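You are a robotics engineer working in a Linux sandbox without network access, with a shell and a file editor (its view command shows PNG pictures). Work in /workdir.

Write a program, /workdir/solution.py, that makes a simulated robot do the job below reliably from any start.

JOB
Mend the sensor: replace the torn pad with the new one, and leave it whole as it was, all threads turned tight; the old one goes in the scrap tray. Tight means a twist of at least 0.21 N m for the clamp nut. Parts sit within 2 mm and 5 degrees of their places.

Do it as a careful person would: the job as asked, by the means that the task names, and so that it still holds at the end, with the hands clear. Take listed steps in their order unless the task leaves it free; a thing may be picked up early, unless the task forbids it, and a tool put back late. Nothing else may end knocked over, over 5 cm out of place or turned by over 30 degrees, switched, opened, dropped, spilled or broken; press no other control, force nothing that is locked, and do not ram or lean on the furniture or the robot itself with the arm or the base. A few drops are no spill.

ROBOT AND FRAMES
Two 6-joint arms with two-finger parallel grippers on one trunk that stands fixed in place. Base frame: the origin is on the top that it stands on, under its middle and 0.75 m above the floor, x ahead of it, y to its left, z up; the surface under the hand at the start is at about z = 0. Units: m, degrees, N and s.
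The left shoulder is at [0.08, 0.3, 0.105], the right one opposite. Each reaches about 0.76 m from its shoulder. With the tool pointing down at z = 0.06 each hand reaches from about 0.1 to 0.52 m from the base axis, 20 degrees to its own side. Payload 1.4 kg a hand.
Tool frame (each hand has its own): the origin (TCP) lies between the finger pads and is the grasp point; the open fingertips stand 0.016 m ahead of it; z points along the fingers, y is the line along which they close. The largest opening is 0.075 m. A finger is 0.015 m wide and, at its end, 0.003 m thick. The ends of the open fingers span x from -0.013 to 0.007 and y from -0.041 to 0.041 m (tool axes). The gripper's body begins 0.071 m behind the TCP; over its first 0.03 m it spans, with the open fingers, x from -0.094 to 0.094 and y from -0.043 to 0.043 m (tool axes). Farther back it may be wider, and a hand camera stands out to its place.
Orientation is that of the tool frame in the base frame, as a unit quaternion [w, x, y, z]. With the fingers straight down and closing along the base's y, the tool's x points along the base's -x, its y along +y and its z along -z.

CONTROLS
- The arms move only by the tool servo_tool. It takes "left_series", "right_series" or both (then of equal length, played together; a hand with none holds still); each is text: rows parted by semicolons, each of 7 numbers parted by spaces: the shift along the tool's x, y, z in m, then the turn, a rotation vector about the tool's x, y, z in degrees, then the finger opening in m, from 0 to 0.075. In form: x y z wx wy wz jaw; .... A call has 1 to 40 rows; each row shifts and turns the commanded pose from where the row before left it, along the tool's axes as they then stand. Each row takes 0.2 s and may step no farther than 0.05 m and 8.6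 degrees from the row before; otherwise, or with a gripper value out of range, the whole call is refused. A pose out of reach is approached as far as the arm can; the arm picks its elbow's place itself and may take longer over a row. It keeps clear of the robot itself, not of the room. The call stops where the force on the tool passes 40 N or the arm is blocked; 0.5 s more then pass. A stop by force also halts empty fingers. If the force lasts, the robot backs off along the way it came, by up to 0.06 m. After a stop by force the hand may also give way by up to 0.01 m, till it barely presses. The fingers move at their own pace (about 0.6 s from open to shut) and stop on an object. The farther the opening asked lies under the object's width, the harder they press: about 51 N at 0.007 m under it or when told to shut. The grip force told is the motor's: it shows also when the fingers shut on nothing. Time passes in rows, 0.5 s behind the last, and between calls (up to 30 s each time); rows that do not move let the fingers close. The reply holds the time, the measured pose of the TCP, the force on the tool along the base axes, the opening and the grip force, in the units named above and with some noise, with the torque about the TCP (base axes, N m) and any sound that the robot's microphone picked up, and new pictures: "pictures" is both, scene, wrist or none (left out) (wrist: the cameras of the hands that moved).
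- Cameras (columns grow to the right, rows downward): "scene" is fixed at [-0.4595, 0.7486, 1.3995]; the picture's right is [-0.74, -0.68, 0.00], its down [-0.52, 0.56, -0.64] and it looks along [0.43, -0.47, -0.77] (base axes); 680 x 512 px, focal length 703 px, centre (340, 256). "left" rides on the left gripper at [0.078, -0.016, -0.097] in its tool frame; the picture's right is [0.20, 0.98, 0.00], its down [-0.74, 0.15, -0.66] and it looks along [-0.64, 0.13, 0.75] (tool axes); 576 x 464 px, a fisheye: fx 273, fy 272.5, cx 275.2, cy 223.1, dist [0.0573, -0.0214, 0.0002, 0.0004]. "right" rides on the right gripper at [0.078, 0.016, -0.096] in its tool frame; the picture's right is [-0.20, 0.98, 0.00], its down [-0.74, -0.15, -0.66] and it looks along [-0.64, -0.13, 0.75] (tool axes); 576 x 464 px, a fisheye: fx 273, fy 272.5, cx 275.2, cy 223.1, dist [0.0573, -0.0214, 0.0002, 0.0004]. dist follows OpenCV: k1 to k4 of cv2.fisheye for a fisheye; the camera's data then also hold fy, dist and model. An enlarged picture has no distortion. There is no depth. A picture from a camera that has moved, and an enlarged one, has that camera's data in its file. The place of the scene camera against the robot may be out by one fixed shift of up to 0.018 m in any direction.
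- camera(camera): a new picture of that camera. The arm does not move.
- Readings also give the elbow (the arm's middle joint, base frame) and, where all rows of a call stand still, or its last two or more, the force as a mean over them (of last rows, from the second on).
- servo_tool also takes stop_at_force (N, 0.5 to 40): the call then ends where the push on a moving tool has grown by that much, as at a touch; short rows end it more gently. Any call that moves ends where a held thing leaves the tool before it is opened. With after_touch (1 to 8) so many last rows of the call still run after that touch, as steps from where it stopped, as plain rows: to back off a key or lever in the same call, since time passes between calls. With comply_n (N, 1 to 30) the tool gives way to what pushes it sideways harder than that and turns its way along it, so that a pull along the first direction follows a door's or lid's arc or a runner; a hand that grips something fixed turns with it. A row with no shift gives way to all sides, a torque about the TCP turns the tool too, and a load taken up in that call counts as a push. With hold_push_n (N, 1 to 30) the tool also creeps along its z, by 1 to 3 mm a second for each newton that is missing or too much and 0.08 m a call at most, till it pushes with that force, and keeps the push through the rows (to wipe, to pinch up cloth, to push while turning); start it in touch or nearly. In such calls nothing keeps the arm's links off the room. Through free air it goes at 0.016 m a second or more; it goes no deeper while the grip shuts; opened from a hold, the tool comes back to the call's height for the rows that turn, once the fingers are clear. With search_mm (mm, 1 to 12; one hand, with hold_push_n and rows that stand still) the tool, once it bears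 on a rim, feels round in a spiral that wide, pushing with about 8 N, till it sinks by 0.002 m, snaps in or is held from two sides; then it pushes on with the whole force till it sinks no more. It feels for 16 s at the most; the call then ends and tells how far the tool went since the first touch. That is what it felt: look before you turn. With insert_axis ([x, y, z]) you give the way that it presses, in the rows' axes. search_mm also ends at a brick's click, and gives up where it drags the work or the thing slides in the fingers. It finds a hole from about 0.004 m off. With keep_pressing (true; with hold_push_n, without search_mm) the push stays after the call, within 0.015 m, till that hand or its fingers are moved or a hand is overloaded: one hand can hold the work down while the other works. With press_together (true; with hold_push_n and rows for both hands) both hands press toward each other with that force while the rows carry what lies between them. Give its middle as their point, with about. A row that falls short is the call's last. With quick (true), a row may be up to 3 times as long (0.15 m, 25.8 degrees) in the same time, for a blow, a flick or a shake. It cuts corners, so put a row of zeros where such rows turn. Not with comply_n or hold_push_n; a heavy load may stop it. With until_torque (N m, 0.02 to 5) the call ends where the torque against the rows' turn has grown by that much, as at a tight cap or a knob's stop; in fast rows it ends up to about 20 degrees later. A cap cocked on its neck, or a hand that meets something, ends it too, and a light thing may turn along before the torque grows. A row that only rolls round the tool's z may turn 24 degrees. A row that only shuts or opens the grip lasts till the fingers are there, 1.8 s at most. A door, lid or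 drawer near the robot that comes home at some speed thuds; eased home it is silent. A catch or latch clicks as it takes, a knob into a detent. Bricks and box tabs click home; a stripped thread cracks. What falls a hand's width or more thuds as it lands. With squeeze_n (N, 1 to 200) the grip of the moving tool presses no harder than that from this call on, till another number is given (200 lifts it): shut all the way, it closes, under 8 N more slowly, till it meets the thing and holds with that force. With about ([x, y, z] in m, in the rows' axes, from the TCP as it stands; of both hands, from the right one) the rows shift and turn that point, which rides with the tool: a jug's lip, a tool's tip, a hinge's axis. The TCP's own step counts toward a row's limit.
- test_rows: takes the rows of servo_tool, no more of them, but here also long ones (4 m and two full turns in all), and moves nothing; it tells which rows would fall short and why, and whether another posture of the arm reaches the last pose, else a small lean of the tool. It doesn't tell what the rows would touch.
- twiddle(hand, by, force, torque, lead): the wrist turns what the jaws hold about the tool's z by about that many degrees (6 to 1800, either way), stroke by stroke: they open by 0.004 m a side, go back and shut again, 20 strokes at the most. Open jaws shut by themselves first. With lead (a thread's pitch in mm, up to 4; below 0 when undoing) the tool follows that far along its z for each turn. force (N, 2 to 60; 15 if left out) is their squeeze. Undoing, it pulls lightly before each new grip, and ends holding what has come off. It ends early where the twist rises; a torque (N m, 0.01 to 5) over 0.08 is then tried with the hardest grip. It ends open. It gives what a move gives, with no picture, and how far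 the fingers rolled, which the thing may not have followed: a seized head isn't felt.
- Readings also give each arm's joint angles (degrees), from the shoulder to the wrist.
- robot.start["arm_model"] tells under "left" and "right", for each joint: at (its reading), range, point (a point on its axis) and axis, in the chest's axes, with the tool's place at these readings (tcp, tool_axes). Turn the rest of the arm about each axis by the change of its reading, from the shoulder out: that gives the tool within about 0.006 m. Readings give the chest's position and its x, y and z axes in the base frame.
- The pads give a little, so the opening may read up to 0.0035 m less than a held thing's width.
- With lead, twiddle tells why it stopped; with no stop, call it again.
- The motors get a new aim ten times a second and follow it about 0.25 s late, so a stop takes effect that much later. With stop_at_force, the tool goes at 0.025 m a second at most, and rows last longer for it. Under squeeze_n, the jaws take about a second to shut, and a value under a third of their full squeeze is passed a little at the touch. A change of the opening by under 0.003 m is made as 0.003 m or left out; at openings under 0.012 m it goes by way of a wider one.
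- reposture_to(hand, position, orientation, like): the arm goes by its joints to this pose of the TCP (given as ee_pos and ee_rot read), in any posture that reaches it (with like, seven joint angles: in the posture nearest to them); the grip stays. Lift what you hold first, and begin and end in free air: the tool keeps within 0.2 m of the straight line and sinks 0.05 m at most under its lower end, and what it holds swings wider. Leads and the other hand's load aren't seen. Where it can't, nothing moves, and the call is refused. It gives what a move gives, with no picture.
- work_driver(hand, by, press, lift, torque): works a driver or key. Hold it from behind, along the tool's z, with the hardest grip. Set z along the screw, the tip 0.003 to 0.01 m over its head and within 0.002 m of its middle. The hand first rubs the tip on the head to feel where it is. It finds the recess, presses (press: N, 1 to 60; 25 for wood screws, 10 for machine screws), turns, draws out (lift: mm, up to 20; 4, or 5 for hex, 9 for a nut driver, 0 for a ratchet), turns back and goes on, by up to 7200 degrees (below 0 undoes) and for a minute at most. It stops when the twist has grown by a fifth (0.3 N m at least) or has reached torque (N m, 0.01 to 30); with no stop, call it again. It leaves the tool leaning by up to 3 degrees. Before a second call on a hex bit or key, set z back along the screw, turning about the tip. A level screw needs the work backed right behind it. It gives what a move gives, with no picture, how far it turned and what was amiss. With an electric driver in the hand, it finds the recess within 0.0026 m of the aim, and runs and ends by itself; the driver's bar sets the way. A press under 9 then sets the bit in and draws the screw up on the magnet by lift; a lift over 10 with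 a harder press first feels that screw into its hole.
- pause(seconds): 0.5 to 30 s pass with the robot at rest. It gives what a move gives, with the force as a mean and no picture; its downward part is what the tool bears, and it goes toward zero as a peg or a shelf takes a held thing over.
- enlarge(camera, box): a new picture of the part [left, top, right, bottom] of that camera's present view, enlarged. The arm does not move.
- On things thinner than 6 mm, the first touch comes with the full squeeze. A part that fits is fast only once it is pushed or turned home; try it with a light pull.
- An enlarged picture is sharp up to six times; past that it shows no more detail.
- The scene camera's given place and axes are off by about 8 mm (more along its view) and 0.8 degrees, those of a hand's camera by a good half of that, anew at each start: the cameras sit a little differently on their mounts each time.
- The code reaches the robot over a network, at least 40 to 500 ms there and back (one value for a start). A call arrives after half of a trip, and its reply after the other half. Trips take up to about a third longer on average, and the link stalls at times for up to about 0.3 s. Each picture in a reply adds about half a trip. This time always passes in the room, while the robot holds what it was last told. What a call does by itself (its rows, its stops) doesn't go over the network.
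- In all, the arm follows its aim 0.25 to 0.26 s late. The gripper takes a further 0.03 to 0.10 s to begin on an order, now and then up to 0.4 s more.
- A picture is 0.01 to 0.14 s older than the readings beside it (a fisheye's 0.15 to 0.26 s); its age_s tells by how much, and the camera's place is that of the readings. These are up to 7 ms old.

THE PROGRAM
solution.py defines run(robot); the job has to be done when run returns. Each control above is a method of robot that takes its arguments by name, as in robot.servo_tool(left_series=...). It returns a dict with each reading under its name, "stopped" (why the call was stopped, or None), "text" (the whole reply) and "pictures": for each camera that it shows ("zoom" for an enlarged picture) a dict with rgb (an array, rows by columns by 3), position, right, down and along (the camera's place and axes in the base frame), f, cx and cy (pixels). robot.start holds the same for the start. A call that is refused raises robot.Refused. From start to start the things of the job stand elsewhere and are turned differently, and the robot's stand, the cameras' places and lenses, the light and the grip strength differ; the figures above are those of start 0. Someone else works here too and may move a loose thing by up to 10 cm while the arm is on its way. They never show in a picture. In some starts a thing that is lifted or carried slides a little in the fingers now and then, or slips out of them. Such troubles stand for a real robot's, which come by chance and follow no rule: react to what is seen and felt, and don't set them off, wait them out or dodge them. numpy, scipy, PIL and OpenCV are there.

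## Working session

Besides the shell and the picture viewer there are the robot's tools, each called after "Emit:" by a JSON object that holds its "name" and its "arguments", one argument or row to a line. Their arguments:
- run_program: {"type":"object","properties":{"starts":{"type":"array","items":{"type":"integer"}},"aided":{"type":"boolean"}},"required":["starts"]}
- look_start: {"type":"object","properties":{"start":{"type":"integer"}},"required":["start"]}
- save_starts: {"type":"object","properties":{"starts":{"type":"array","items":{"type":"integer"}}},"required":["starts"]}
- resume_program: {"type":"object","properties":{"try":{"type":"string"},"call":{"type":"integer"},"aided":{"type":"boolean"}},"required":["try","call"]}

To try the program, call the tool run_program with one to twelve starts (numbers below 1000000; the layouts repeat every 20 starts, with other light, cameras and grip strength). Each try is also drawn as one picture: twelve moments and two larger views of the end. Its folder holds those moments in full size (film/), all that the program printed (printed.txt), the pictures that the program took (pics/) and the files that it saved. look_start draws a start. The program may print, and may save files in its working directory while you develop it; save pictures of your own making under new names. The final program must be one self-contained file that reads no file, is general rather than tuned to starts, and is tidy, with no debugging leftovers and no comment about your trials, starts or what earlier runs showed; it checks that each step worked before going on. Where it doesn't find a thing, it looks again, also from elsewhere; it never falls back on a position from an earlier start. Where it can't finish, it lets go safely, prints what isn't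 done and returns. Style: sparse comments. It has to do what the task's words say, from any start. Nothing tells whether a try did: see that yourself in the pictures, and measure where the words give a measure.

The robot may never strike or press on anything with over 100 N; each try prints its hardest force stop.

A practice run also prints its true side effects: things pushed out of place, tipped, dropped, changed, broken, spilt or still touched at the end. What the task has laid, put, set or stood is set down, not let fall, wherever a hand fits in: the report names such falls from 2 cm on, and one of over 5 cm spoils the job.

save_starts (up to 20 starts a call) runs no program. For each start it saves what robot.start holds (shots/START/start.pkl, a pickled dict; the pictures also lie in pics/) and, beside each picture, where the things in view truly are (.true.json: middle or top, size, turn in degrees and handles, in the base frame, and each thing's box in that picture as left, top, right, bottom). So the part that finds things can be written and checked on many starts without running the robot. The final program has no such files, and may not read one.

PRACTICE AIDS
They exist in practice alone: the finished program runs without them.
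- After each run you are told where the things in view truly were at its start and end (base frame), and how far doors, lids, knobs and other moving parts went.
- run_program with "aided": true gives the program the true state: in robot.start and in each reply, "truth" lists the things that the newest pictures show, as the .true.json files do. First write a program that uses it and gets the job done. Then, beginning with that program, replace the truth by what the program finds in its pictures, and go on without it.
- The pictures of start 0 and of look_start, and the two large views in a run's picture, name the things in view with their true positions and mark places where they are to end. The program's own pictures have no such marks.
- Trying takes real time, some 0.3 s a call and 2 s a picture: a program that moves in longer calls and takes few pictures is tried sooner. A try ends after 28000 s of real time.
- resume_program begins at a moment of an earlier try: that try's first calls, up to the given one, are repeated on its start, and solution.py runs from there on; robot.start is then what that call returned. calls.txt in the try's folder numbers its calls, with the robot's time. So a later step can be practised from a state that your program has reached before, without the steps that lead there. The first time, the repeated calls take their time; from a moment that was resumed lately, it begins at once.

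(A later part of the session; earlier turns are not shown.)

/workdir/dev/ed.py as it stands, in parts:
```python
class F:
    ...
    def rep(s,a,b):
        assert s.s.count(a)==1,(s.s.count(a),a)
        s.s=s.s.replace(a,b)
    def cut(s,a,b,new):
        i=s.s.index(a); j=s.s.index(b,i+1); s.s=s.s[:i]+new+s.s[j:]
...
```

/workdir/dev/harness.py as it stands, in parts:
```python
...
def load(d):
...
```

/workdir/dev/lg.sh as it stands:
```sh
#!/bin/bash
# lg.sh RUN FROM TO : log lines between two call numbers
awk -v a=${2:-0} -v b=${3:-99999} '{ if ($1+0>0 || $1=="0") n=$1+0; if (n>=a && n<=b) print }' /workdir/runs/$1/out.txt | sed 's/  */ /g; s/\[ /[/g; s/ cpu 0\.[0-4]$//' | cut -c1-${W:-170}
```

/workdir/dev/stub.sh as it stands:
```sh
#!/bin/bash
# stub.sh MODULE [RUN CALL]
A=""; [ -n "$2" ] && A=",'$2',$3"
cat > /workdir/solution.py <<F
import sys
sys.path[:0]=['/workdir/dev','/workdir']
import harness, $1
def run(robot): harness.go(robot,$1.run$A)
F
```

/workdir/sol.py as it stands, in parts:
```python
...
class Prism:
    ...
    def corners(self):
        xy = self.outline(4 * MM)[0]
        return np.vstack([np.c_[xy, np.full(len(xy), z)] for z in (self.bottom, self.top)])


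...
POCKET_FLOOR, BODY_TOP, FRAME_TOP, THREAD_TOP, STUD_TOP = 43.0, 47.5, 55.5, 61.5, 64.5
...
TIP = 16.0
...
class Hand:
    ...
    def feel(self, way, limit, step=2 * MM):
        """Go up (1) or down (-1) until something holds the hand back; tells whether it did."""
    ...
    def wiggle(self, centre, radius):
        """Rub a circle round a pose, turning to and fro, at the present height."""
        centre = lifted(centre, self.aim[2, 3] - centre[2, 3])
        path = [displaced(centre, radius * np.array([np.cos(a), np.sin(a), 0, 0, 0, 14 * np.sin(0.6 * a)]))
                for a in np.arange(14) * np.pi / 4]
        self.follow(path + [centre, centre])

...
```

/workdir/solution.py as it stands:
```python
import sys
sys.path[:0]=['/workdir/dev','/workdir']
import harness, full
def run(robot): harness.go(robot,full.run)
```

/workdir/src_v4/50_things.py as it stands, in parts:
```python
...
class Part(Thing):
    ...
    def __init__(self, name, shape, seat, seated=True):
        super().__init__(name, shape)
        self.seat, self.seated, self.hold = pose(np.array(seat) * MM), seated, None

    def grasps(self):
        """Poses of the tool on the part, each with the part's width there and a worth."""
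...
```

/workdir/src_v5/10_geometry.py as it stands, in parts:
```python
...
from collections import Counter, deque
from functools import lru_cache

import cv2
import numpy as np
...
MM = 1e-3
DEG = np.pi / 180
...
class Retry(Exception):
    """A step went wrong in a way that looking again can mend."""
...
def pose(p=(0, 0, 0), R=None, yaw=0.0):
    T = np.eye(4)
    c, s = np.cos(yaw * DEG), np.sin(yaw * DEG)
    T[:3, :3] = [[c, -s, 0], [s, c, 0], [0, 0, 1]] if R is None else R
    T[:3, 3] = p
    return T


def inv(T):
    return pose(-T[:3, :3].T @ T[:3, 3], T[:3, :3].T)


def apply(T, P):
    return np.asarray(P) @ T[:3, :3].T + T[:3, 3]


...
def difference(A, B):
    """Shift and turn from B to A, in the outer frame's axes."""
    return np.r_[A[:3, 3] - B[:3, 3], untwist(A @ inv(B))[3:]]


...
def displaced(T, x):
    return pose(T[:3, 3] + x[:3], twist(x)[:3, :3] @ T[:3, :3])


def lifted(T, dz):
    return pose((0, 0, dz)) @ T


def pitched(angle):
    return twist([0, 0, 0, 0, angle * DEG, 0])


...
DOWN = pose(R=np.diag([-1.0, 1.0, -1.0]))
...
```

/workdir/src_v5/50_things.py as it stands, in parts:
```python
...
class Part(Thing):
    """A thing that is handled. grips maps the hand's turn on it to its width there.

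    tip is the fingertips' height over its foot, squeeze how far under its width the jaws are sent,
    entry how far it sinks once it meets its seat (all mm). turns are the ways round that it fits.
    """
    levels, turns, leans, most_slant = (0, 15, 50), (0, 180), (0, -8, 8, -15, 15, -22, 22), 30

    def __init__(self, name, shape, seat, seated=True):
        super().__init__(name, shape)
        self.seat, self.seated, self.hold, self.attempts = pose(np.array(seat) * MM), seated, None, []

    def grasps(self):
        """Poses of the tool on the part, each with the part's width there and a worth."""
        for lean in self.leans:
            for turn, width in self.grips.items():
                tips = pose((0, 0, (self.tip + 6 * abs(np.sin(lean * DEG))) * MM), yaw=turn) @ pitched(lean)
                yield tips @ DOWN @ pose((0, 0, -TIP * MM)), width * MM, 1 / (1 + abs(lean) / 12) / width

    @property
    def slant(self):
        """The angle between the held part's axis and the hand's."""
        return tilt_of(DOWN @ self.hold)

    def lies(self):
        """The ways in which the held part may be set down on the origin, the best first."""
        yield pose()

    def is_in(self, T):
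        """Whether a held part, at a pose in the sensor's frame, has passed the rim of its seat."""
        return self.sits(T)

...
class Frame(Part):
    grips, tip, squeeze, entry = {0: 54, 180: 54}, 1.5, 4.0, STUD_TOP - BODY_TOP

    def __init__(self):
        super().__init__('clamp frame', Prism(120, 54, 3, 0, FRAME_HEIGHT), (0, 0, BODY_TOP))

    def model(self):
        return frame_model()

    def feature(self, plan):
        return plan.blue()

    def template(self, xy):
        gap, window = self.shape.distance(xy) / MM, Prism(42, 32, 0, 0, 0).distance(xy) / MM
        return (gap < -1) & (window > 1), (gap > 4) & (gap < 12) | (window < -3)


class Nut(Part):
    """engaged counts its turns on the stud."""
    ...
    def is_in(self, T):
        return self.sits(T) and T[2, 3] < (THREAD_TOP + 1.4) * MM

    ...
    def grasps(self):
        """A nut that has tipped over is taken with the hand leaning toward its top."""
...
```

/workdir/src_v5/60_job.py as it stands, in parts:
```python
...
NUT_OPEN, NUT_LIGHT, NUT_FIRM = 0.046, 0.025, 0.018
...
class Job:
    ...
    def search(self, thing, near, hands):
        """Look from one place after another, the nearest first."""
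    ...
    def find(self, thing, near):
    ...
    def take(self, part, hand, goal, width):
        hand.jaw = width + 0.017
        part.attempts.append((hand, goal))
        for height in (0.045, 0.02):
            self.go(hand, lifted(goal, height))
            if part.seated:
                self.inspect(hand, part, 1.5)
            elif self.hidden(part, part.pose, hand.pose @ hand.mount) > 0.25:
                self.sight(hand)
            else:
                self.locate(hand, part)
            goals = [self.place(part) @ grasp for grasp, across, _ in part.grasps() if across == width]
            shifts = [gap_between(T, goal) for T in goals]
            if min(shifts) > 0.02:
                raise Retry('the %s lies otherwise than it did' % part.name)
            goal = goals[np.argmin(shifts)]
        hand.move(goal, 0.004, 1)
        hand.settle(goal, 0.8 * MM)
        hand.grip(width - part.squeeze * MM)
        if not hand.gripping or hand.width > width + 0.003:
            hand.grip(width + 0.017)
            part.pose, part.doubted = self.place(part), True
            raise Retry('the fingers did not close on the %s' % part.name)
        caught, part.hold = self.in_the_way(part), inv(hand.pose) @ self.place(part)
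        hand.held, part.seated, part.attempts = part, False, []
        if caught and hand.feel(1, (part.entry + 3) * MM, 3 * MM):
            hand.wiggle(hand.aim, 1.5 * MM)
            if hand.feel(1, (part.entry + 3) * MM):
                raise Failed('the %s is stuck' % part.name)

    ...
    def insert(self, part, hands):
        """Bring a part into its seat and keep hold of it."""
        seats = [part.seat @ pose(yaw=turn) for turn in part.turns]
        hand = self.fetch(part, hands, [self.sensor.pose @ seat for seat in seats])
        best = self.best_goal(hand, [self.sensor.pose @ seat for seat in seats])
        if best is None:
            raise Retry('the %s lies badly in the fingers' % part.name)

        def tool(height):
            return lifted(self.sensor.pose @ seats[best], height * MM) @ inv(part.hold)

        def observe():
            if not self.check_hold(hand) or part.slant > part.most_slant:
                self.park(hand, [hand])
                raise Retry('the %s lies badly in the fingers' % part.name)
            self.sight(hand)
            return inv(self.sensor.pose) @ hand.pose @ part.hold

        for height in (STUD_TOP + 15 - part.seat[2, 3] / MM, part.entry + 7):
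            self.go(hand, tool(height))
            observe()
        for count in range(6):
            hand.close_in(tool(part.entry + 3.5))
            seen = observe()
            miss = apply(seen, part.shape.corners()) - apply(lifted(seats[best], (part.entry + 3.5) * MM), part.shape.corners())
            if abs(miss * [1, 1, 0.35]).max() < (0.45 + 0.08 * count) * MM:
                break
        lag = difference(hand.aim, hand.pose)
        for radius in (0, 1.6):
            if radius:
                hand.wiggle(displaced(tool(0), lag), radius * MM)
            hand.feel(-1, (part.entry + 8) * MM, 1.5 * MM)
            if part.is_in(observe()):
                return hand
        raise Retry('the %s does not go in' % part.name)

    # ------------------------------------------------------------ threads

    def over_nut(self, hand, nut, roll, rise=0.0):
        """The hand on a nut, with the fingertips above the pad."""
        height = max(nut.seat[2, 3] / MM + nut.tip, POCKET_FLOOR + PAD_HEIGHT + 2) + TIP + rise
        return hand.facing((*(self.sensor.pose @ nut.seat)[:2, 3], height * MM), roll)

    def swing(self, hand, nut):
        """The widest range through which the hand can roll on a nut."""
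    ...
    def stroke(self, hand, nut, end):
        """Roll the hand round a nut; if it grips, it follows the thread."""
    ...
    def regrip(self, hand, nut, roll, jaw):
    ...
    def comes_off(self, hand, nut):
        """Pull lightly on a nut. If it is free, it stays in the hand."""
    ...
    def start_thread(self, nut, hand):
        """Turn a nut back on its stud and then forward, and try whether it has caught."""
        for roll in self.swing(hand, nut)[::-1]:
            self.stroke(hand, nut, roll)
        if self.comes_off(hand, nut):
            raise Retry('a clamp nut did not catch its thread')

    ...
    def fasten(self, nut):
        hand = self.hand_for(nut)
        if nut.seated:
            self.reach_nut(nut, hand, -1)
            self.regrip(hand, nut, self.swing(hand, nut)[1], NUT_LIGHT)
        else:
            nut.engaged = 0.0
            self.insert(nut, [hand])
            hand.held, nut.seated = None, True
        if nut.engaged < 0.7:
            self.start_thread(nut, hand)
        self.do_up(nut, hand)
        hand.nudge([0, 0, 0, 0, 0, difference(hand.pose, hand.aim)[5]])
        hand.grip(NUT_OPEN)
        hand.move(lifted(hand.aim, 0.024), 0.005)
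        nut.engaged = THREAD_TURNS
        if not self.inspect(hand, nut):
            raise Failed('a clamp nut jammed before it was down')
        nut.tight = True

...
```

```bash
cd /workdir; ctx(){ n=$(grep -B1 "Looking" runs/$1/out.txt | awk '$1+0>0{print $1}' | sed -n $4p); echo "--- $1 $n"; W=185 dev/lg.sh $1 $((n-$2)) $((n+$3)) | grep -v -E "close_in|hand_for|plan |insert|set_down"; }; ctx 023_start48 8 1 2; ctx 023_start48 0 22 3; ctx 023_start51 8 36 1; ctx 023_start51 14 1 2
```

```text
--- 023_start48 441
 434 796.2 feel -1 0.025 0.0015 -> True at [302.1 -62.1 78.6 y109.0 t1.0] lag [1.1 2.4 -3. 0.4 -0.1 0.5] w 53.6 F [1.4 2.4 7.9] M [0.12 0.15 -0.03]
 435 796.2 see r clamp frame 4 q 0.94 n 211 innov [0. -0.1 -0. -0.1 -0.7 0.3] [302.5 -63.0 60.5 y109.2 t0.9]
 436 796.2 see r sensor 6 q 0.98 n 144 innov [0.4 0.4 -0.4 -0. 0. 0.1] [301.9 -61.9 -0.4 y109.1 t0.0]
 437 801.5 wiggle [303.1 -59.3 64.4 y9.6 t179.3] 0.0016 -> at [302.3 -61.9 79.2 y109.1 t0.6] lag [0.7 2.6 -3.2 0.2 0.1 0.3] w 53.6 F [-1.1 -0.8 6.3] M [0.15 0.09 0.01]
 439 803.8 feel -1 0.025 0.0015 -> True at [302.4 -62.2 78.1 y109.1 t0.7] lag [0.6 2.9 -5.1 0.3 0.2 0.3] w 53.6 F [1.8 1.6 10.2] M [0.17 0.14 -0.01]
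 440 803.8 see r clamp frame 4 q 0.94 n 206 innov [-0.1 -0. 0. 0.3 -2. 0. ] [302.8 -63.1 60.1 y109.4 t2.2]
 441 803.8 see r sensor 6 q 1.00 n 151 innov [0.1 0.2 -0.2 -0.1 -0.1 0.1] [302.3 -62.0 -0.2 y109.1 t0.2]
Looking again: the clamp frame does not go in
 441 803.8 fit clamp frame
--- 023_start48 646
 646 1126.7 see r sensor 6 q 0.85 n 264 innov [1.2 0.9 -0.5 0.1 0.1 0.2] [301.1 -61.5 -0.5 y109.3 t0.1]
 646 1126.7 start_thread clamp nut+ right
Looking again: the right arm was stopped: stopped in row 18 (right hand): the held thing left the tool; the commanded pose is now the measured one
 647 1133.0 fasten clamp nut+
 651 1144.1 see r sensor 6 q 0.86 n 437 innov [-1.2 -1.2 0.6 -0.1 0.1 -0.3] [304.0 -63.0 0.6 y108.7 t0.1]
 655 1152.2 see r sensor 6 q 0.87 n 488 innov [-0.7 1.7 0.8 0.2 0.1 0.4] [300.9 -63.5 0.8 y109.4 t0.2]
 659 1160.3 see r sensor 6 q 0.85 n 511 innov [-0.8 -3.2 0.8 -0.3 0.2 -0.1] [306.0 -61.9 0.8 y108.9 t0.3] cpu 0.8
 661 1164.3 see r sensor 6 q 0.86 n 517 innov [-0.8 -0.3 -0.2 0.1 -0. -0.2] [302.8 -62.8 -0.2 y108.9 t0.1]
 662 1166.6 settle [287.4 -18.7 80.5 y0.0 t180.0] 0.0012 2 -> at [287.0 -18.1 80.8 y160.8 t0.4] lag [-0.2 1. -1.6 -0.3 0.2 0.9] w 46.2 F [0. 0.4 2.1] M [0.03 0.05 -0.04]
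 663 1167.8 grip 25.0 at [287.8 -18.7 80.1 y160.7 t0.5] lag [-1.1 1.6 -0.9 -0.4 0.2 1.1] w 27.2 F [2.5 4.1 5.4] M [-0.09 0.13 -0.1 ]
 663 1167.8 start_thread clamp nut+ right
 664 1169.0 stroke right clamp nut+ 110 -> eng 0.00 at [288.3 -18.8 80.2 y160.6 t0.5] lag [-0.9 0.1 -1. -0.4 0.4 0.5] w 27.2 F [-3. -2.7 -0.5] M [-0.03 -0.05 -0.02]
 665 1173.9 stroke right clamp nut+ -110 -> eng 0.61 at [285.8 -17.2 78.6 y-58.0 t1.1] lag [1.6 -1.5 0. -0.8 -0.7 -1. ] w 27.2 F [2.9 4.4 1.6] M [0.02 -0.11 0.05]
 667 1176.3 feel 1 0.007 -> True at [285.9 -17.2 79.1 y-58.6 t1.1] lag [1.5 -1.5 3.5 -0.8 -0.7 -0.4] w 27.2 F [-4.6 -1.9 -9.2] M [0.17 0.01 0.1 ]
 668 1177.4 comes_off right clamp nut+ -> False 
 668 1177.4 do_up clamp nut+ right
--- 023_start51 469
 461 880.7 see l clamp nut- 4 q 0.98 n 99 innov [0. -0. 0. 0.1 -0. 0. ] [359.0 5.1 67.7 y-142.0 t0.4]
 462 880.7 see l sensor 6 q 0.95 n 439 innov [0.3 -0.1 0.9 -0.2 -0.2 0. ] [352.5 51.2 0.9 y98.0 t0.2]
 467 888.9 feel -1 0.011 0.0015 -> True at [357.9 4.6 78.0 y-141.8 t1.1] lag [0. -1.2 -0.5 -0.5 -0.3 0.1] w 26.6 F [3.8 -4.8 6. ] M [0.04 0.1 0.03]
 468 888.9 see l clamp nut- 4 q 0.98 n 100 innov [0.2 0. -0.4 0. 0.1 -0. ] [358.4 5.0 60.4 y-142.0 t0.2]
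 469 888.9 see l sensor 6 q 0.95 n 407 innov [-0.2 -0.2 -0.7 0.4 0.1 0.1] [352.0 50.4 -0.7 y98.1 t0.5]
 469 888.9 start_thread clamp nut- left
Looking again: the left arm was stopped: stopped in row 14 (left hand): the held thing left the tool; the commanded pose is now the measured one
 470 894.9 fasten clamp nut-
 474 905.5 see l sensor 6 q 0.92 n 439 innov [-0.7 0. -0.2 -0.2 -0.1 -0.3] [352.5 50.1 -0.1 y97.7 t0.3]
 478 914.2 see l sensor 6 q 0.90 n 416 innov [1.4 2.4 -1.1 0.9 -0. 0.1] [348.8 51.7 -1.1 y98.1 t0.9]
 482 923.0 see l sensor 6 q 0.93 n 340 innov [-2.4 -0.9 0.1 -0. 0.6 0. ] [353.6 48.0 0.1 y98.0 t0.6]
 484 926.4 see l sensor 6 q 0.96 n 300 innov [-0.2 0.3 -0.1 0. -0. -0. ] [351.9 50.5 -0.1 y98.0 t0.1]
 485 928.9 settle [358.6 5.1 80.5 y0.0 t180.0] 0.0012 2 -> at [358.8 5.7 80.9 y65.2 t0.3] lag [0.2 -2.1 -0.3 -0.9 -0.6 0.8] w 45.8 F [5.5 -4.3 -0.2] M [0.07 0.02 -0.04]
 486 930.2 grip 25.0 at [358.3 6.1 80.5 y65.3 t0.2] lag [0.7 -2.5 0. -0.6 -0.4 0.7] w 26.9 F [0.5 -1.3 0.1] M [0.13 0.03 0. ]
 486 930.2 start_thread clamp nut- left
 487 931.6 stroke left clamp nut- 110 -> eng 0.00 at [358.5 5.9 81.3 y65.2 t0.3] lag [0.1 -0.7 -0.7 -0.1 -0.3 0.2] w 26.9 F [-2.5 1.8 -0.8] M [-0.08 -0.03 0.02]
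 488 936.7 stroke left clamp nut- -110 -> eng 0.61 at [351.7 2.9 79.8 y-154.1 t2.2] lag [7. 2.2 0.2 0.8 -2.1 -0.5] w 26.9 F [2.2 -6.7 2.3] M [-0.04 0.09 0.02]
 493 943.2 feel 1 0.007 -> False at [357.9 4.5 90.0 y-154.6 t0.7] lag [0.7 0.6 -0. 0.4 -0.6 -0. ] w 26.9 F [-1.8 2. -1.6] M [-0.05 -0.01 0.04]
 493 943.2 comes_off left clamp nut- -> True 
Looking again: a clamp nut did not catch its thread
 493 943.2 fasten clamp nut-
 495 945.6 see l clamp nut- 4 q 0.49 n 72 NONE cpu 4.8
 496 945.6 see l clamp nut- 12 q 0.94 n 95 innov [-1.2 7.3 0.1 1.5 0.3 0. ] [352.4 3.2 82.2 y97.3 t1.3]
 497 945.6 see l sensor 6 q 0.86 n 392 innov [1.3 -0.3 0.8 -1. -0.4 -0.3] [353.3 52.5 0.8 y97.7 t1.1]
 499 954.6 see l clamp nut- 4 q 0.98 n 101 innov [0. -0.2 0.2 0.1 -0. -0. ] [356.2 5.1 70.3 y97.5 t1.1]
 500 954.6 see l sensor 6 q 0.93 n 378 innov [-0.9 -1.4 1.6 0.7 -0.3 -0.1] [353.0 50.2 1.6 y97.9 t0.8]
 502 958.7 see l clamp nut- 4 q 0.98 n 101 innov [0. -0. 0.1 -0.1 -0.1 -0. ] [360.9 6.8 70.2 y98.3 t0.9]
 503 958.7 see l sensor 6 q 0.95 n 391 innov [0.8 -0.7 -0.5 0.1 0. 0.1] [352.7 51.5 -0.5 y98.1 t0.1]
 505 963.1 see l clamp nut- 4 q 0.98 n 101 innov [0. -0. 0. 0. -0. -0.] [358.5 5.4 66.5 y98.2 t0.1]
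--- 023_start51 493
 482 923.0 see l sensor 6 q 0.93 n 340 innov [-2.4 -0.9 0.1 -0. 0.6 0. ] [353.6 48.0 0.1 y98.0 t0.6]
 484 926.4 see l sensor 6 q 0.96 n 300 innov [-0.2 0.3 -0.1 0. -0. -0. ] [351.9 50.5 -0.1 y98.0 t0.1]
 485 928.9 settle [358.6 5.1 80.5 y0.0 t180.0] 0.0012 2 -> at [358.8 5.7 80.9 y65.2 t0.3] lag [0.2 -2.1 -0.3 -0.9 -0.6 0.8] w 45.8 F [5.5 -4.3 -0.2] M [0.07 0.02 -0.04]
 486 930.2 grip 25.0 at [358.3 6.1 80.5 y65.3 t0.2] lag [0.7 -2.5 0. -0.6 -0.4 0.7] w 26.9 F [0.5 -1.3 0.1] M [0.13 0.03 0. ]
 486 930.2 start_thread clamp nut- left
 487 931.6 stroke left clamp nut- 110 -> eng 0.00 at [358.5 5.9 81.3 y65.2 t0.3] lag [0.1 -0.7 -0.7 -0.1 -0.3 0.2] w 26.9 F [-2.5 1.8 -0.8] M [-0.08 -0.03 0.02]
 488 936.7 stroke left clamp nut- -110 -> eng 0.61 at [351.7 2.9 79.8 y-154.1 t2.2] lag [7. 2.2 0.2 0.8 -2.1 -0.5] w 26.9 F [2.2 -6.7 2.3] M [-0.04 0.09 0.02]
 493 943.2 feel 1 0.007 -> False at [357.9 4.5 90.0 y-154.6 t0.7] lag [0.7 0.6 -0. 0.4 -0.6 -0. ] w 26.9 F [-1.8 2. -1.6] M [-0.05 -0.01 0.04]
 493 943.2 comes_off left clamp nut- -> True 
Looking again: a clamp nut did not catch its thread
 493 943.2 fasten clamp nut-
```

```bash
cd /workdir; python - <<'E'
import sys; sys.path[:0]=['/workdir/dev','/workdir']
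import harness
for d,h,a in (('023_start48','right',647),('023_start51','left',470)):
    L=harness.load('/workdir/runs/'+d)
    for i in (a-3,a,a+1):
        n,kw,r=L[i]; print(i,n,len(kw.get(h+'_series','').split(';')),r.get(h+'_width'),r.get(h+'_grip_force'),r.get(h+'_ee_pos'),r.get(h+'_contact_force'),[ (t['centre'],t.get('tilt')) for t in r.get('truth',[]) if t['name']=='clamp nut'])
    print(L[a][2]['text'][:330])
    print(set(k for n,kw,r in L for k in r))
    print([(i,r['text'][r['text'].find('sound'):][:80]) for i,(n,kw,r) in enumerate(L) if 'sound' in r.get('text','')][:8])
E
```

```text
644 servo_tool 2 0.0268 20.1 [0.2875, -0.0186, 0.0807] [3.1, 1.8, 10.0] [([0.289, -0.019, 0.069], 0), ([0.319, -0.106, 0.063], 0)]
647 servo_tool 18 0.0232 0.3 [0.2793, -0.0151, 0.0748] [-1.8, -2.6, -1.2] [([0.289, -0.019, 0.069], 0), ([0.319, -0.106, 0.063], 0)]
648 servo_tool 7 0.0462 0.1 [0.28, -0.0143, 0.1155] [0.5, 0.3, -2.5] [([0.289, -0.019, 0.069], 0), ([0.319, -0.106, 0.063], 0)]
clock: 1133.0
left_ee_pos: [0.2243, 0.4388, 0.1603]
left_ee_rot: [0.013, -0.346, 0.938, -0.003]
left_contact_force: [-0.5, -0.5, -0.4]
left_torque: [-0.01, -0.02, 0.03]
left_width: 0.0468
left_grip_force: 0.0
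left_joint angles: [-40.7, -3.6, 0.0, 99.8, 82.4, 89.2, -0.3]
left_elbow: [0.063, 0.3021, 0.369]
right_ee_pos: [0.2793, -
{"left joints allow a turn about the tool's z of", '1.28 times; it has an f, cx and cy of its own', '1.16 times; it has an f, cx and cy of its own', 'pictures', '3.20 times; it has an f, cx and cy of its own', '1.72 times; it has an f, cx and cy of its own', 'arm_model', '1.33 times; it has an f, cx and cy of its own', '1.24 times; it has an f, cx and cy of its own', '1.10 times; it has an f, cx and cy of its own', '3.18 times; it has an f, cx and cy of its own', '4.34 times; it has an f, cx and cy of its own', '2.32 times; it has an f, cx and cy of its own', '1.69 times; it has an f, cx and cy of its own', '1.77 times; it has an f, cx and cy of its own', '2.02 times; it has an f, cx and cy of its own', 'left_mean force', '1.27 times; it has an f, cx and cy of its own', 'right_elbow', '1.70 times; it has an f, cx and cy of its own', '1.21 times; it has an f, cx and cy of its own', '2.05 times; it has an f, cx and cy of its own', '1.85 times; it has an f, cx and cy of its own', '1.07 times; it has an f, cx and cy of its own', '3.26 times; it has an f, cx and cy of its own', '4.84 times; it has an f, cx and cy of its own', '1.68 times; it has an f, cx and cy of its own', '2.03 times; it has an f, cx and cy of its own', '3.21 times; it has an f, cx and cy of its own', '3.22 times; it has an f, cx and cy of its own', '1.46 times; it has an f, cx and cy of its own', '1.71 times; it has an f, cx and cy of its own', 'right_joint angles', 'left_grip_force', 'chest axes', '3.31 times; it has an f, cx and cy of its own', '1.03 times; it has an f, cx and cy of its own', '4.19 times; it has an f, cx and cy of its own', '1.31 times; it has an f, cx and cy of its own',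 '1.35 times; it has an f, cx and cy of its own', '1.98 times; it has an f, cx and cy of its own', '1.84 times; it has an f, cx and cy of its own', 'taken', 'right_width', '1.82 times; it has an f, cx and cy of its own', '2.00 times; it has an f, cx and cy of its own', '1.30 times; it has an f, cx and cy of its own', 'left_elbow', '1.04 times; it has an f, cx and cy of its own', '3.03 times; it has an f, cx and cy of its own', '2.49 times; it has an f, cx and cy of its own', '1.76 times; it has an f, cx and cy of its own', '1.67 times; it has an f, cx and cy of its own', '1.39 times; it has an f, cx and cy of its own', 'left_width', 'right_torque', '1.75 times; it has an f, cx and cy of its own', '1.32 times; it has an f, cx and cy of its own', '1.58 times; it has an f, cx and cy of its own', '3.35 times; it has an f, cx and cy of its own', '1.40 times; it has an f, cx and cy of its own', '1.91 times; it has an f, cx and cy of its own', '1.29 times; it has an f, cx and cy of its own', '3.23 times; it has an f, cx and cy of its own', 'right_mean force', 'stopped in row 7 (right hand)', '1.59 times; it has an f, cx and cy of its own', '4.82 times; it has an f, cx and cy of its own', '1.43 times; it has an f, cx and cy of its own', "right joints allow a turn about the tool's z of", 'chest position', 'left_ee_rot', 'stopped in row 18 (right hand)', '1.12 times; it has an f, cx and cy of its own', '1.51 times; it has an f, cx and cy of its own', '1.18 times; it has an f, cx and cy of its own', '1.90 times; it has an f, cx and cy of its own', '1.34 times; it has an f, cx and cy of its own', '1.55 times; it has an f, cx and cy of its own', 'stopped', 'left_ee_pos', '1.54 times; it has an f, cx and cy of its own', '2.31 times; it has an f, cx and cy of its own', '1.79 times; it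 has an f, cx and cy of its own', '1.44 times; it has an f, cx and cy of its own', '1.26 times; it has an f, cx and cy of its own', 'clock', '1.56 times; it has an f, cx and cy of its own', 'left_contact_force', '1.83 times; it has an f, cx and cy of its own', '3.19 times; it has an f, cx and cy of its own', '1.42 times; it has an f, cx and cy of its own', '1.78 times; it has an f, cx and cy of its own', '1.36 times; it has an f, cx and cy of its own', 'right_grip_force', '1.92 times; it has an f, cx and cy of its own', 'text', '1.06 times; it has an f, cx and cy of its own', '2.17 times; it has an f, cx and cy of its own', '1.97 times; it has an f, cx and cy of its own', 'right_contact_force', '1.62 times; it has an f, cx and cy of its own', 'right_ee_rot', '1.45 times; it has an f, cx and cy of its own', '2.04 times; it has an f, cx and cy of its own', '1.95 times; it has an f, cx and cy of its own', '0.91 times; it has an f, cx and cy of its own', '1.08 times; it has an f, cx and cy of its own', '3.29 times; it has an f, cx and cy of its own', '2.30 times; it has an f, cx and cy of its own', '3.69 times; it has an f, cx and cy of its own', '1.05 times; it has an f, cx and cy of its own', '1.94 times; it has an f, cx and cy of its own', '1.88 times; it has an f, cx and cy of its own', 'left_joint angles', '2.27 times; it has an f, cx and cy of its own', 'left_torque', '1.37 times; it has an f, cx and cy of its own', '1.93 times; it has an f, cx and cy of its own', 'right_ee_pos', '3.78 times; it has an f, cx and cy of its own', '2.06 times; it has an f, cx and cy of its own', 'truth', '1.15 times; it has an f, cx and cy of its own'}
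[]
467 servo_tool 2 0.0266 22.7 [0.3627, 0.0039, 0.0825] [3.8, -4.8, 6.0] [([0.249, 0.105, 0.008], 0), ([0.363, 0.009, 0.069], 0)]
470 servo_tool 19 0.0238 0.9 [0.374, 0.0042, 0.0771] [-0.3, 0.8, -1.3] [([0.249, 0.105, 0.008], 0), ([0.363, 0.009, 0.069], 0)]
471 servo_tool 7 0.0458 0.1 [0.3748, 0.0046, 0.1183] [1.0, -0.6, -2.4] [([0.249, 0.105, 0.008], 0), ([0.363, 0.009, 0.069], 0)]
clock: 894.9
left_ee_pos: [0.374, 0.0042, 0.0771]
left_ee_rot: [0.03, -0.08, 0.996, -0.004]
left_contact_force: [-0.3, 0.8, -1.3]
left_torque: [-0.05, -0.03, 0.01]
left_width: 0.0238
left_grip_force: 0.9
left_joint angles: [39.7, 41.8, 0.0, 58.0, 77.4, 92.1, 48.8]
left_elbow: [0.211, 0.1751, 0.3019]
right_ee_pos: [0.2231, -0.431
{'1.20 times; it has an f, cx and cy of its own', '4.28 times; it has an f, cx and cy of its own', '0.74 times; it has an f, cx and cy of its own', '1.17 times; it has an f, cx and cy of its own', "left joints allow a turn about the tool's z of", '1.16 times; it has an f, cx and cy of its own', '1.13 times; it has an f, cx and cy of its own', 'pictures', '3.20 times; it has an f, cx and cy of its own', '1.72 times; it has an f, cx and cy of its own', 'arm_model', '1.33 times; it has an f, cx and cy of its own', '1.63 times; it has an f, cx and cy of its own', '1.24 times; it has an f, cx and cy of its own', '1.10 times; it has an f, cx and cy of its own', '1.64 times; it has an f, cx and cy of its own', '1.73 times; it has an f, cx and cy of its own', '1.77 times; it has an f, cx and cy of its own', '3.27 times; it has an f, cx and cy of its own', '3.07 times; it has an f, cx and cy of its own', 'left_mean force', '1.11 times; it has an f, cx and cy of its own', '1.27 times; it has an f, cx and cy of its own', 'right_elbow', '1.70 times; it has an f, cx and cy of its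 own', '2.12 times; it has an f, cx and cy of its own', '1.21 times; it has an f, cx and cy of its own', '1.07 times; it has an f, cx and cy of its own', '1.85 times; it has an f, cx and cy of its own', '1.38 times; it has an f, cx and cy of its own', '3.22 times; it has an f, cx and cy of its own', '2.48 times; it has an f, cx and cy of its own', '2.21 times; it has an f, cx and cy of its own', 'right_joint angles', 'left_grip_force', 'chest axes', '1.03 times; it has an f, cx and cy of its own', '1.31 times; it has an f, cx and cy of its own', '3.05 times; it has an f, cx and cy of its own', '4.86 times; it has an f, cx and cy of its own', '1.84 times; it has an f, cx and cy of its own', '1.74 times; it has an f, cx and cy of its own', 'taken', '1.19 times; it has an f, cx and cy of its own', '1.30 times; it has an f, cx and cy of its own', 'left_elbow', '3.13 times; it has an f, cx and cy of its own', '1.61 times; it has an f, cx and cy of its own', '0.76 times; it has an f, cx and cy of its own', '1.76 times; it has an f, cx and cy of its own', '1.60 times; it has an f, cx and cy of its own', '3.55 times; it has an f, cx and cy of its own', '1.41 times; it has an f, cx and cy of its own', '1.39 times; it has an f, cx and cy of its own', 'left_width', 'right_torque', '1.75 times; it has an f, cx and cy of its own', '1.58 times; it has an f, cx and cy of its own', '1.87 times; it has an f, cx and cy of its own', '1.91 times; it has an f, cx and cy of its own', '1.40 times; it has an f, cx and cy of its own', '2.20 times; it has an f, cx and cy of its own', '1.29 times; it has an f, cx and cy of its own', 'right_mean force', '1.43 times; it has an f, cx and cy of its own', '1.81 times; it has an f, cx and cy of its own', "right joints allow a turn about the tool's z of",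 '3.04 times; it has an f, cx and cy of its own', 'chest position', 'left_ee_rot', '2.46 times; it has an f, cx and cy of its own', '2.50 times; it has an f, cx and cy of its own', '1.12 times; it has an f, cx and cy of its own', '1.18 times; it has an f, cx and cy of its own', 'stopped', 'left_ee_pos', '1.44 times; it has an f, cx and cy of its own', '1.79 times; it has an f, cx and cy of its own', '1.26 times; it has an f, cx and cy of its own', 'clock', '1.22 times; it has an f, cx and cy of its own', 'left_contact_force', '0.78 times; it has an f, cx and cy of its own', '1.14 times; it has an f, cx and cy of its own', '1.42 times; it has an f, cx and cy of its own', '1.78 times; it has an f, cx and cy of its own', 'right_grip_force', '1.80 times; it has an f, cx and cy of its own', 'text', '1.06 times; it has an f, cx and cy of its own', '2.17 times; it has an f, cx and cy of its own', '1.97 times; it has an f, cx and cy of its own', 'right_contact_force', '1.89 times; it has an f, cx and cy of its own', '0.75 times; it has an f, cx and cy of its own', '1.62 times; it has an f, cx and cy of its own', 'right_ee_rot', '1.45 times; it has an f, cx and cy of its own', '1.95 times; it has an f, cx and cy of its own', '0.77 times; it has an f, cx and cy of its own', '1.25 times; it has an f, cx and cy of its own', '2.15 times; it has an f, cx and cy of its own', '1.05 times; it has an f, cx and cy of its own', '3.47 times; it has an f, cx and cy of its own', '1.88 times; it has an f, cx and cy of its own', 'left_joint angles', '2.14 times; it has an f, cx and cy of its own', 'left_torque', 'stopped in row 14 (left hand)', '1.37 times; it has an f, cx and cy of its own', 'right_ee_pos', '1.93 times; it has an f, cx and cy of its own', '4.73 times; it has an f, cx and cy of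 its own', 'right_width', 'truth', '1.15 times; it has an f, cx and cy of its own'}
[]
```

```bash
cd /workdir; cat > dev/t_back.py <<'E'
import re,glob,sys,numpy as np
def vec(s): return np.array([float(x.lstrip('yt')) for x in s.split()])
def f(l):
    if 'stroke' not in l: return 'STOP'
    lag=vec(re.search(r'lag \[(.*?)\]',l).group(1)); F=vec(re.search(r'F \[(.*?)\]',l).group(1)); M=vec(re.search(r'M \[(.*?)\]',l).group(1))
    return '%.1f/%.0f/%.2f'%(np.hypot(*lag[:2]),F[2],M[2])
for d in sorted(sum([glob.glob('/workdir/runs/'+a) for a in sys.argv[1:]],[])):
    L=open(d+'/out.txt').read().split('\n'); out=[]; un=[]
    for i,l in enumerate(L):
        if 'start_thread' in l: out.append('B %s F %s'%(f(L[i+1]),f(L[i+2])))
        if 'comes_off' in l and 'True' in l and 'start_thread' not in L[i-4]: un.append(f(L[i-2]))
    print(d.split('_')[-1],' | '.join(out),'  UNDO',' '.join(un))
E
python dev/t_back.py '023_*' '018_*'
```

```text
start0 B STOP F STOP | B STOP F STOP   UNDO 1.8/5/-0.06 1.8/0/-0.07
start13 B STOP F STOP | B STOP F STOP   UNDO 1.4/3/-0.06 6.9/-3/-0.05
start14 B STOP F STOP | B STOP F STOP | B STOP F STOP   UNDO 1.6/1/-0.04 1.2/-0/-0.04
start15 B STOP F STOP | B STOP F STOP | B STOP F STOP   UNDO 1.8/4/-0.03 1.0/0/0.01
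start16 B STOP F STOP | B STOP F STOP   UNDO 1.6/4/-0.04 1.1/3/0.02
start17 B STOP F STOP | B STOP F STOP | B STOP F STOP   UNDO 0.3/2/-0.05 3.0/2/-0.06
start19 B STOP F STOP | B STOP F STOP | B STOP F STOP | B STOP F STOP   UNDO 1.6/4/-0.05 1.0/-0/-0.04
start2 B STOP F STOP | B STOP F STOP   UNDO 2.2/0/-0.03 1.5/2/-0.05
start3 B STOP F STOP | B STOP F STOP | B STOP F STOP   UNDO 1.3/-0/-0.01 1.8/2/-0.08
start5 B STOP F STOP | B STOP F STOP   UNDO 0.6/1/-0.05 1.1/0/-0.08
start7 B STOP F STOP | B STOP F STOP   UNDO 1.1/1/-0.08 1.0/1/-0.03
start9 B STOP F STOP | B STOP F STOP   UNDO 0.7/0/-0.06 1.3/0/-0.04
start41 B 1.9/9/-0.16 F 0.7/9/0.04 | B 0.3/4/-0.32 F 1.0/8/0.04   UNDO 1.4/1/-0.03 1.1/1/-0.02
start42 B 1.0/7/-0.21 F 2.5/3/0.04 | B 0.4/2/-0.28 F 0.9/5/0.07   UNDO 1.8/1/-0.03 2.1/-2/-0.08
start43 B 2.4/4/-0.31 F 2.2/7/0.08 | B 0.4/6/-0.33 F 1.3/8/0.05   UNDO 1.1/0/-0.03 1.1/0/-0.06
start44 B 1.0/4/-0.34 F 1.3/6/0.09 | B 1.0/6/-0.24 F 1.4/2/0.10   UNDO 0.8/0/-0.04 1.2/1/-0.08
start46 B 1.0/3/-0.16 F 1.5/-1/0.09 | B 0.4/6/-0.33 F 0.6/4/0.04   UNDO 1.2/3/-0.02 0.8/2/-0.06
start48 B 1.0/6/-0.29 F 2.1/4/0.10 | B STOP F STOP | B 0.9/-0/-0.02 F 2.2/2/0.05   UNDO 1.1/3/-0.05 0.7/5/-0.09
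start50 B 1.4/5/-0.30 F 1.9/2/0.03 | B 1.1/1/-0.19 F 1.1/3/0.02   UNDO 1.6/3/-0.02 1.5/-0/-0.04
start51 B STOP F STOP | B 0.7/-1/0.02 F 7.3/2/0.02 | B 1.6/7/-0.05 F 3.3/6/0.07 | B 2.8/2/-0.18 F 1.4/6/0.06   UNDO 1.9/0/-0.04 1.1/-0/-0.06
start52 B 2.0/6/-0.42 F 1.2/3/0.12 | B 0.7/5/-0.30 F 0.9/9/0.05   UNDO 0.3/4/-0.07 0.9/-1/-0.04
start54 B 1.5/1/-0.21 F 2.3/2/0.07 | B 0.4/6/-0.10 F 1.2/4/0.07   UNDO 1.4/3/-0.05 1.0/-0/-0.04
start55 B 0.0/3/-0.26 F 0.9/1/0.09 | B 2.1/4/-0.21 F 2.1/4/0.09   UNDO 1.3/1/-0.05 0.7/2/-0.06
start58 B 1.6/2/-0.19 F 2.0/4/0.04 | B 1.2/4/-0.36 F 1.2/8/0.07   UNDO 1.2/1/-0.05 0.6/-0/-0.04
```

```bash
cd /workdir; cat > /tmp/e3.py <<'E'
import sys; sys.path.insert(0,'/workdir/dev')
from ed import F
with F('50_things.py') as f:
    f.rep('''    entry how far it sinks once it meets its seat (all mm). turns are the ways round that it fits.
    """
    levels, turns, leans, most_slant = (0, 15, 50), (0, 180), (0, -8, 8, -15, 15, -22, 22), 30
''','''    entry how far it sinks once it meets its seat, shifts how far from its middle it may be taken
    (all mm). turns are the ways round that it fits.
    """
    levels, turns, most_slant = (0, 15, 50), (0, 180), 30
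    leans, shifts = (0, -8, 8, -15, 15, -22, 22), (0,)
''')
    f.rep('''        self.seat, self.seated, self.hold, self.attempts = pose(np.array(seat) * MM), seated, None, []
''','''        self.seat, self.seated, self.hold = pose(np.array(seat) * MM), seated, None
        self.attempts, self.misses = [], deque(maxlen=3)
''')
    f.cut('''        for lean in self.leans:
            for turn, width''','''    @property
    def slant''','''        for shift, lean, (turn, width) in product(self.shifts, self.leans, self.grips.items()):
            tips = pose(np.array([shift, 0, self.tip + 6 * abs(np.sin(lean * DEG))]) * MM, yaw=turn) @ pitched(lean)
            worth = 1 / (1 + abs(lean) / 12 + abs(shift) / 20) / width
            yield tips @ DOWN @ pose((0, 0, -TIP * MM)), width * MM, worth

    def aim(self):
        """The least shift from the seat's middle that keeps away from the places where the part has missed."""
        shifts = [np.array([x, y, 0]) * 0.25 * MM for x, y in product(range(-12, 13), repeat=2)]
        return min((shift for shift in shifts if all(np.hypot(*(shift - miss)[:2]) > 1.6 * MM for miss in self.misses)),
                   key=np.linalg.norm)

''')
    f.rep('''1.5, 4.0, STUD_TOP - BODY_TOP
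''','''1.5, 4.0, STUD_TOP - BODY_TOP
    shifts = (0, -15, 15, -30, 30)
''')
with F('10_geometry.py') as f:
    f.rep('from functools import lru_cache\n','from functools import lru_cache\nfrom itertools import product\n')
with F('60_job.py') as f:
    f.rep('''        hand.held, part.seated, part.attempts = part, False, []
''','''        hand.held, part.seated, part.attempts = part, False, []
        part.misses.clear()
''')
    f.rep('''        def tool(height):
            return lifted(self.sensor.pose @ seats[best], height * MM) @ inv(part.hold)
''','''        seat = pose(part.aim()) @ seats[best]

        def tool(height):
            return lifted(self.sensor.pose @ seat, height * MM) @ inv(part.hold)
''')
    f.rep('''            raise Retry('the %s lies badly in the fingers' % part.name)

        seat =''','''            raise Retry('the %s lies badly in the fingers' % part.name)
        seat =''')
    f.cut('''            seen = observe()
            miss =''','''    # ------------------------------------------------------------ threads''','''            corners = part.shape.corners()
            miss = apply(observe(), corners) - apply(lifted(seat, (part.entry + 3.5) * MM), corners)
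            if abs(miss * [1, 1, 0.35]).max() < (0.45 + 0.08 * count) * MM:
                break
        lag = difference(hand.aim, hand.pose)
        for rubbing in (False, True):
            if rubbing:
                hand.wiggle(displaced(tool(0), lag), 1.6 * MM)
            hand.feel(-1, (part.entry + 8) * MM, 1.5 * MM)
            seen = observe()
            if part.is_in(seen):
                return hand
            if not rubbing:
                part.misses.append((seen - part.seat)[:3, 3])
        raise Retry('the %s does not go in' % part.name)

''')
    f.cut('''        """Turn a nut back on its stud''','''        if self.comes_off(hand, nut):
            raise Retry('a clamp nut did not catch''','''        """Give a nut its first turn on the stud, and try whether it has caught."""
        last, first = self.swing(hand, nut)
        self.stroke(hand, nut, last)
        while nut.engaged < 0.25:
            self.regrip(hand, nut, first, NUT_LIGHT)
            self.stroke(hand, nut, last)
''')
    f.rep('''            self.regrip(hand, nut, self.swing(hand, nut)[1], NUT_LIGHT)
''','''            self.regrip(hand, nut, self.swing(hand, nut)[1], NUT_LIGHT)
            hand.feel(-1, 0.005, 1.5 * MM)
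''')
E
python /tmp/e3.py; dev/build.sh; python -c "
import sol,numpy as np
n=sol.Nut(1); print(n.aim())
for m in ((-.2,1,0),(0.1,-.6,0),(-1.4,0,0)):
    n.misses.append(np.array(m)*1e-3); print(n.aim()*1e3)
print(len(list(sol.Frame().grasps())))"; grep -n -E "start_thread" runs/023_start4[1468]/out.txt runs/023_start5[128]/out.txt | cut -c1-90
```

```text
[0. 0. 0.]
[ 0.5 -0.5  0. ]
[-1.5  0.   0. ]
[1.5  0.25 0.  ]
70
runs/023_start41/out.txt:270: 454  900.1  start_thread clamp nut- left
runs/023_start41/out.txt:379: 589 1163.1  start_thread clamp nut+ left
runs/023_start44/out.txt:273: 450  731.3  start_thread clamp nut- left
runs/023_start44/out.txt:383: 591  955.1  start_thread clamp nut+ left
runs/023_start46/out.txt:267: 453  756.5  start_thread clamp nut- right
runs/023_start46/out.txt:371: 581  978.9  start_thread clamp nut+ right
runs/023_start48/out.txt:315: 514  893.3  start_thread clamp nut- right
runs/023_start48/out.txt:422: 646 1126.7  start_thread clamp nut+ right
runs/023_start48/out.txt:432: 663 1167.8  start_thread clamp nut+ right
runs/023_start51/out.txt:284: 469  888.9  start_thread clamp nut- left
runs/023_start51/out.txt:294: 486  930.2  start_thread clamp nut- left
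runs/023_start51/out.txt:371: 576 1058.2  start_thread clamp nut- left
runs/023_start51/out.txt:550: 816 1463.3  start_thread clamp nut+ left
runs/023_start52/out.txt:347: 545  803.4  start_thread clamp nut- right
runs/023_start52/out.txt:447: 670 1009.8  start_thread clamp nut+ left
runs/023_start58/out.txt:261: 422  799.0  start_thread clamp nut- left
runs/023_start58/out.txt:394: 599 1126.1  start_thread clamp nut+ left
```

```bash
cd /workdir; dev/stub.sh full 023_start48 646; sed -n 645,648p runs/023_start48/calls.txt | cut -c1-100
```

```text
645 1126.9 s enlarge
646 1127.4 s enlarge
647 1133.0 s servo_tool
648 1135.5 s servo_tool
```

Emit:
{"name": "resume_program", "arguments": {
  "try": "023_start48",
  "call": 646,
  "aided": true
}}

```text
start 48: the program ran to its end; ended at 1361 s after 106 calls; force stops 0; side effects: none; picture: runs/024_start48/film.png
truly, at the start (base frame, m): touch sensor middle [0.304, -0.062, 0.032], turned -71.0 degrees; pad middle [0.4, 0.158, 0.016], turned -72.0 degrees; clamp frame middle [0.304, -0.062, 0.052], turned -71.0 degrees; clamp nut middle [0.289, -0.018, 0.063], turned -71.0 degrees; clamp nut middle [0.319, -0.105, 0.063], turned -71.0 degrees; torn pad middle [0.304, -0.062, 0.052], turned -71.0 degrees; scrap top [0.351, -0.289, 0.004], turned -92.0 degrees; scrap tray middle [0.351, -0.289, 0.013], turned -92.0 degrees; kitting board middle [0.331, 0.225, 0.004], turned -84.0 degrees; small white box middle [0.531, 0.351, 0.034], turned -90.0 degrees; leaflet middle [0.546, -0.112, 0.133], turned -95.0 degrees; violet test lamp middle [0.486, -0.586, 0.042], turned 142.0 degrees; test lamp switch middle [0.467, -0.611, 0.03], turned to 7.0 degrees (shut -7.0, open 7.0); table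 scale middle [0.33, 0.675, 0.009], turned -90.0 degrees; mailer box lid middle [0.79, -0.147, 0.075], turned to -0.0 degrees (shut 0.0, open 125.0)
truly, at the end (base frame, m): touch sensor middle [0.304, -0.062, 0.032], turned -71.0 degrees; pad middle [0.305, -0.062, 0.052], turned -71.0 degrees; clamp frame middle [0.304, -0.063, 0.051], turned -71.0 degrees; clamp nut middle [0.289, -0.019, 0.063], turned 133.0 degrees; clamp nut middle [0.319, -0.106, 0.063], turned -18.0 degrees; torn pad middle [0.354, -0.291, 0.013], turned -90.0 degrees; scrap top [0.351, -0.289, 0.004], turned -92.0 degrees; scrap tray middle [0.351, -0.289, 0.013], turned -92.0 degrees; kitting board middle [0.331, 0.225, 0.004], turned -84.0 degrees; table scale middle [0.33, 0.675, 0.009], turned -90.0 degrees; grey lead middle [0.126, -0.694, 0.011]; test lamp switch middle [0.467, -0.611, 0.03], turned to 7.0 degrees (shut -7.0, open 7.0); violet test lamp middle [0.486, -0.586, 0.042], turned 142.0 degrees; grey plug middle [0.028, -0.67, 0.015], turned -90.0 degrees; small white box middle [0.531, 0.351, 0.034], turned -90.0 degrees; grey plug middle [0.028, -0.718, 0.015], turned -90.0 degrees
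truly, parts that move: test lamp switch turns from -7 (shut) to 7 (open) degrees: 7 at the start, 7 to 7 on the way, 7 at the end; mailer box lid turns from 0 (shut) to 125 (open) degrees: -0 at the start, -0 to -0 on the way, -0 at the end; tracker power switch turns from -7 (shut) to 7 (open) degrees: -7 at the start, -7 to -7 on the way, -7 at the end
```

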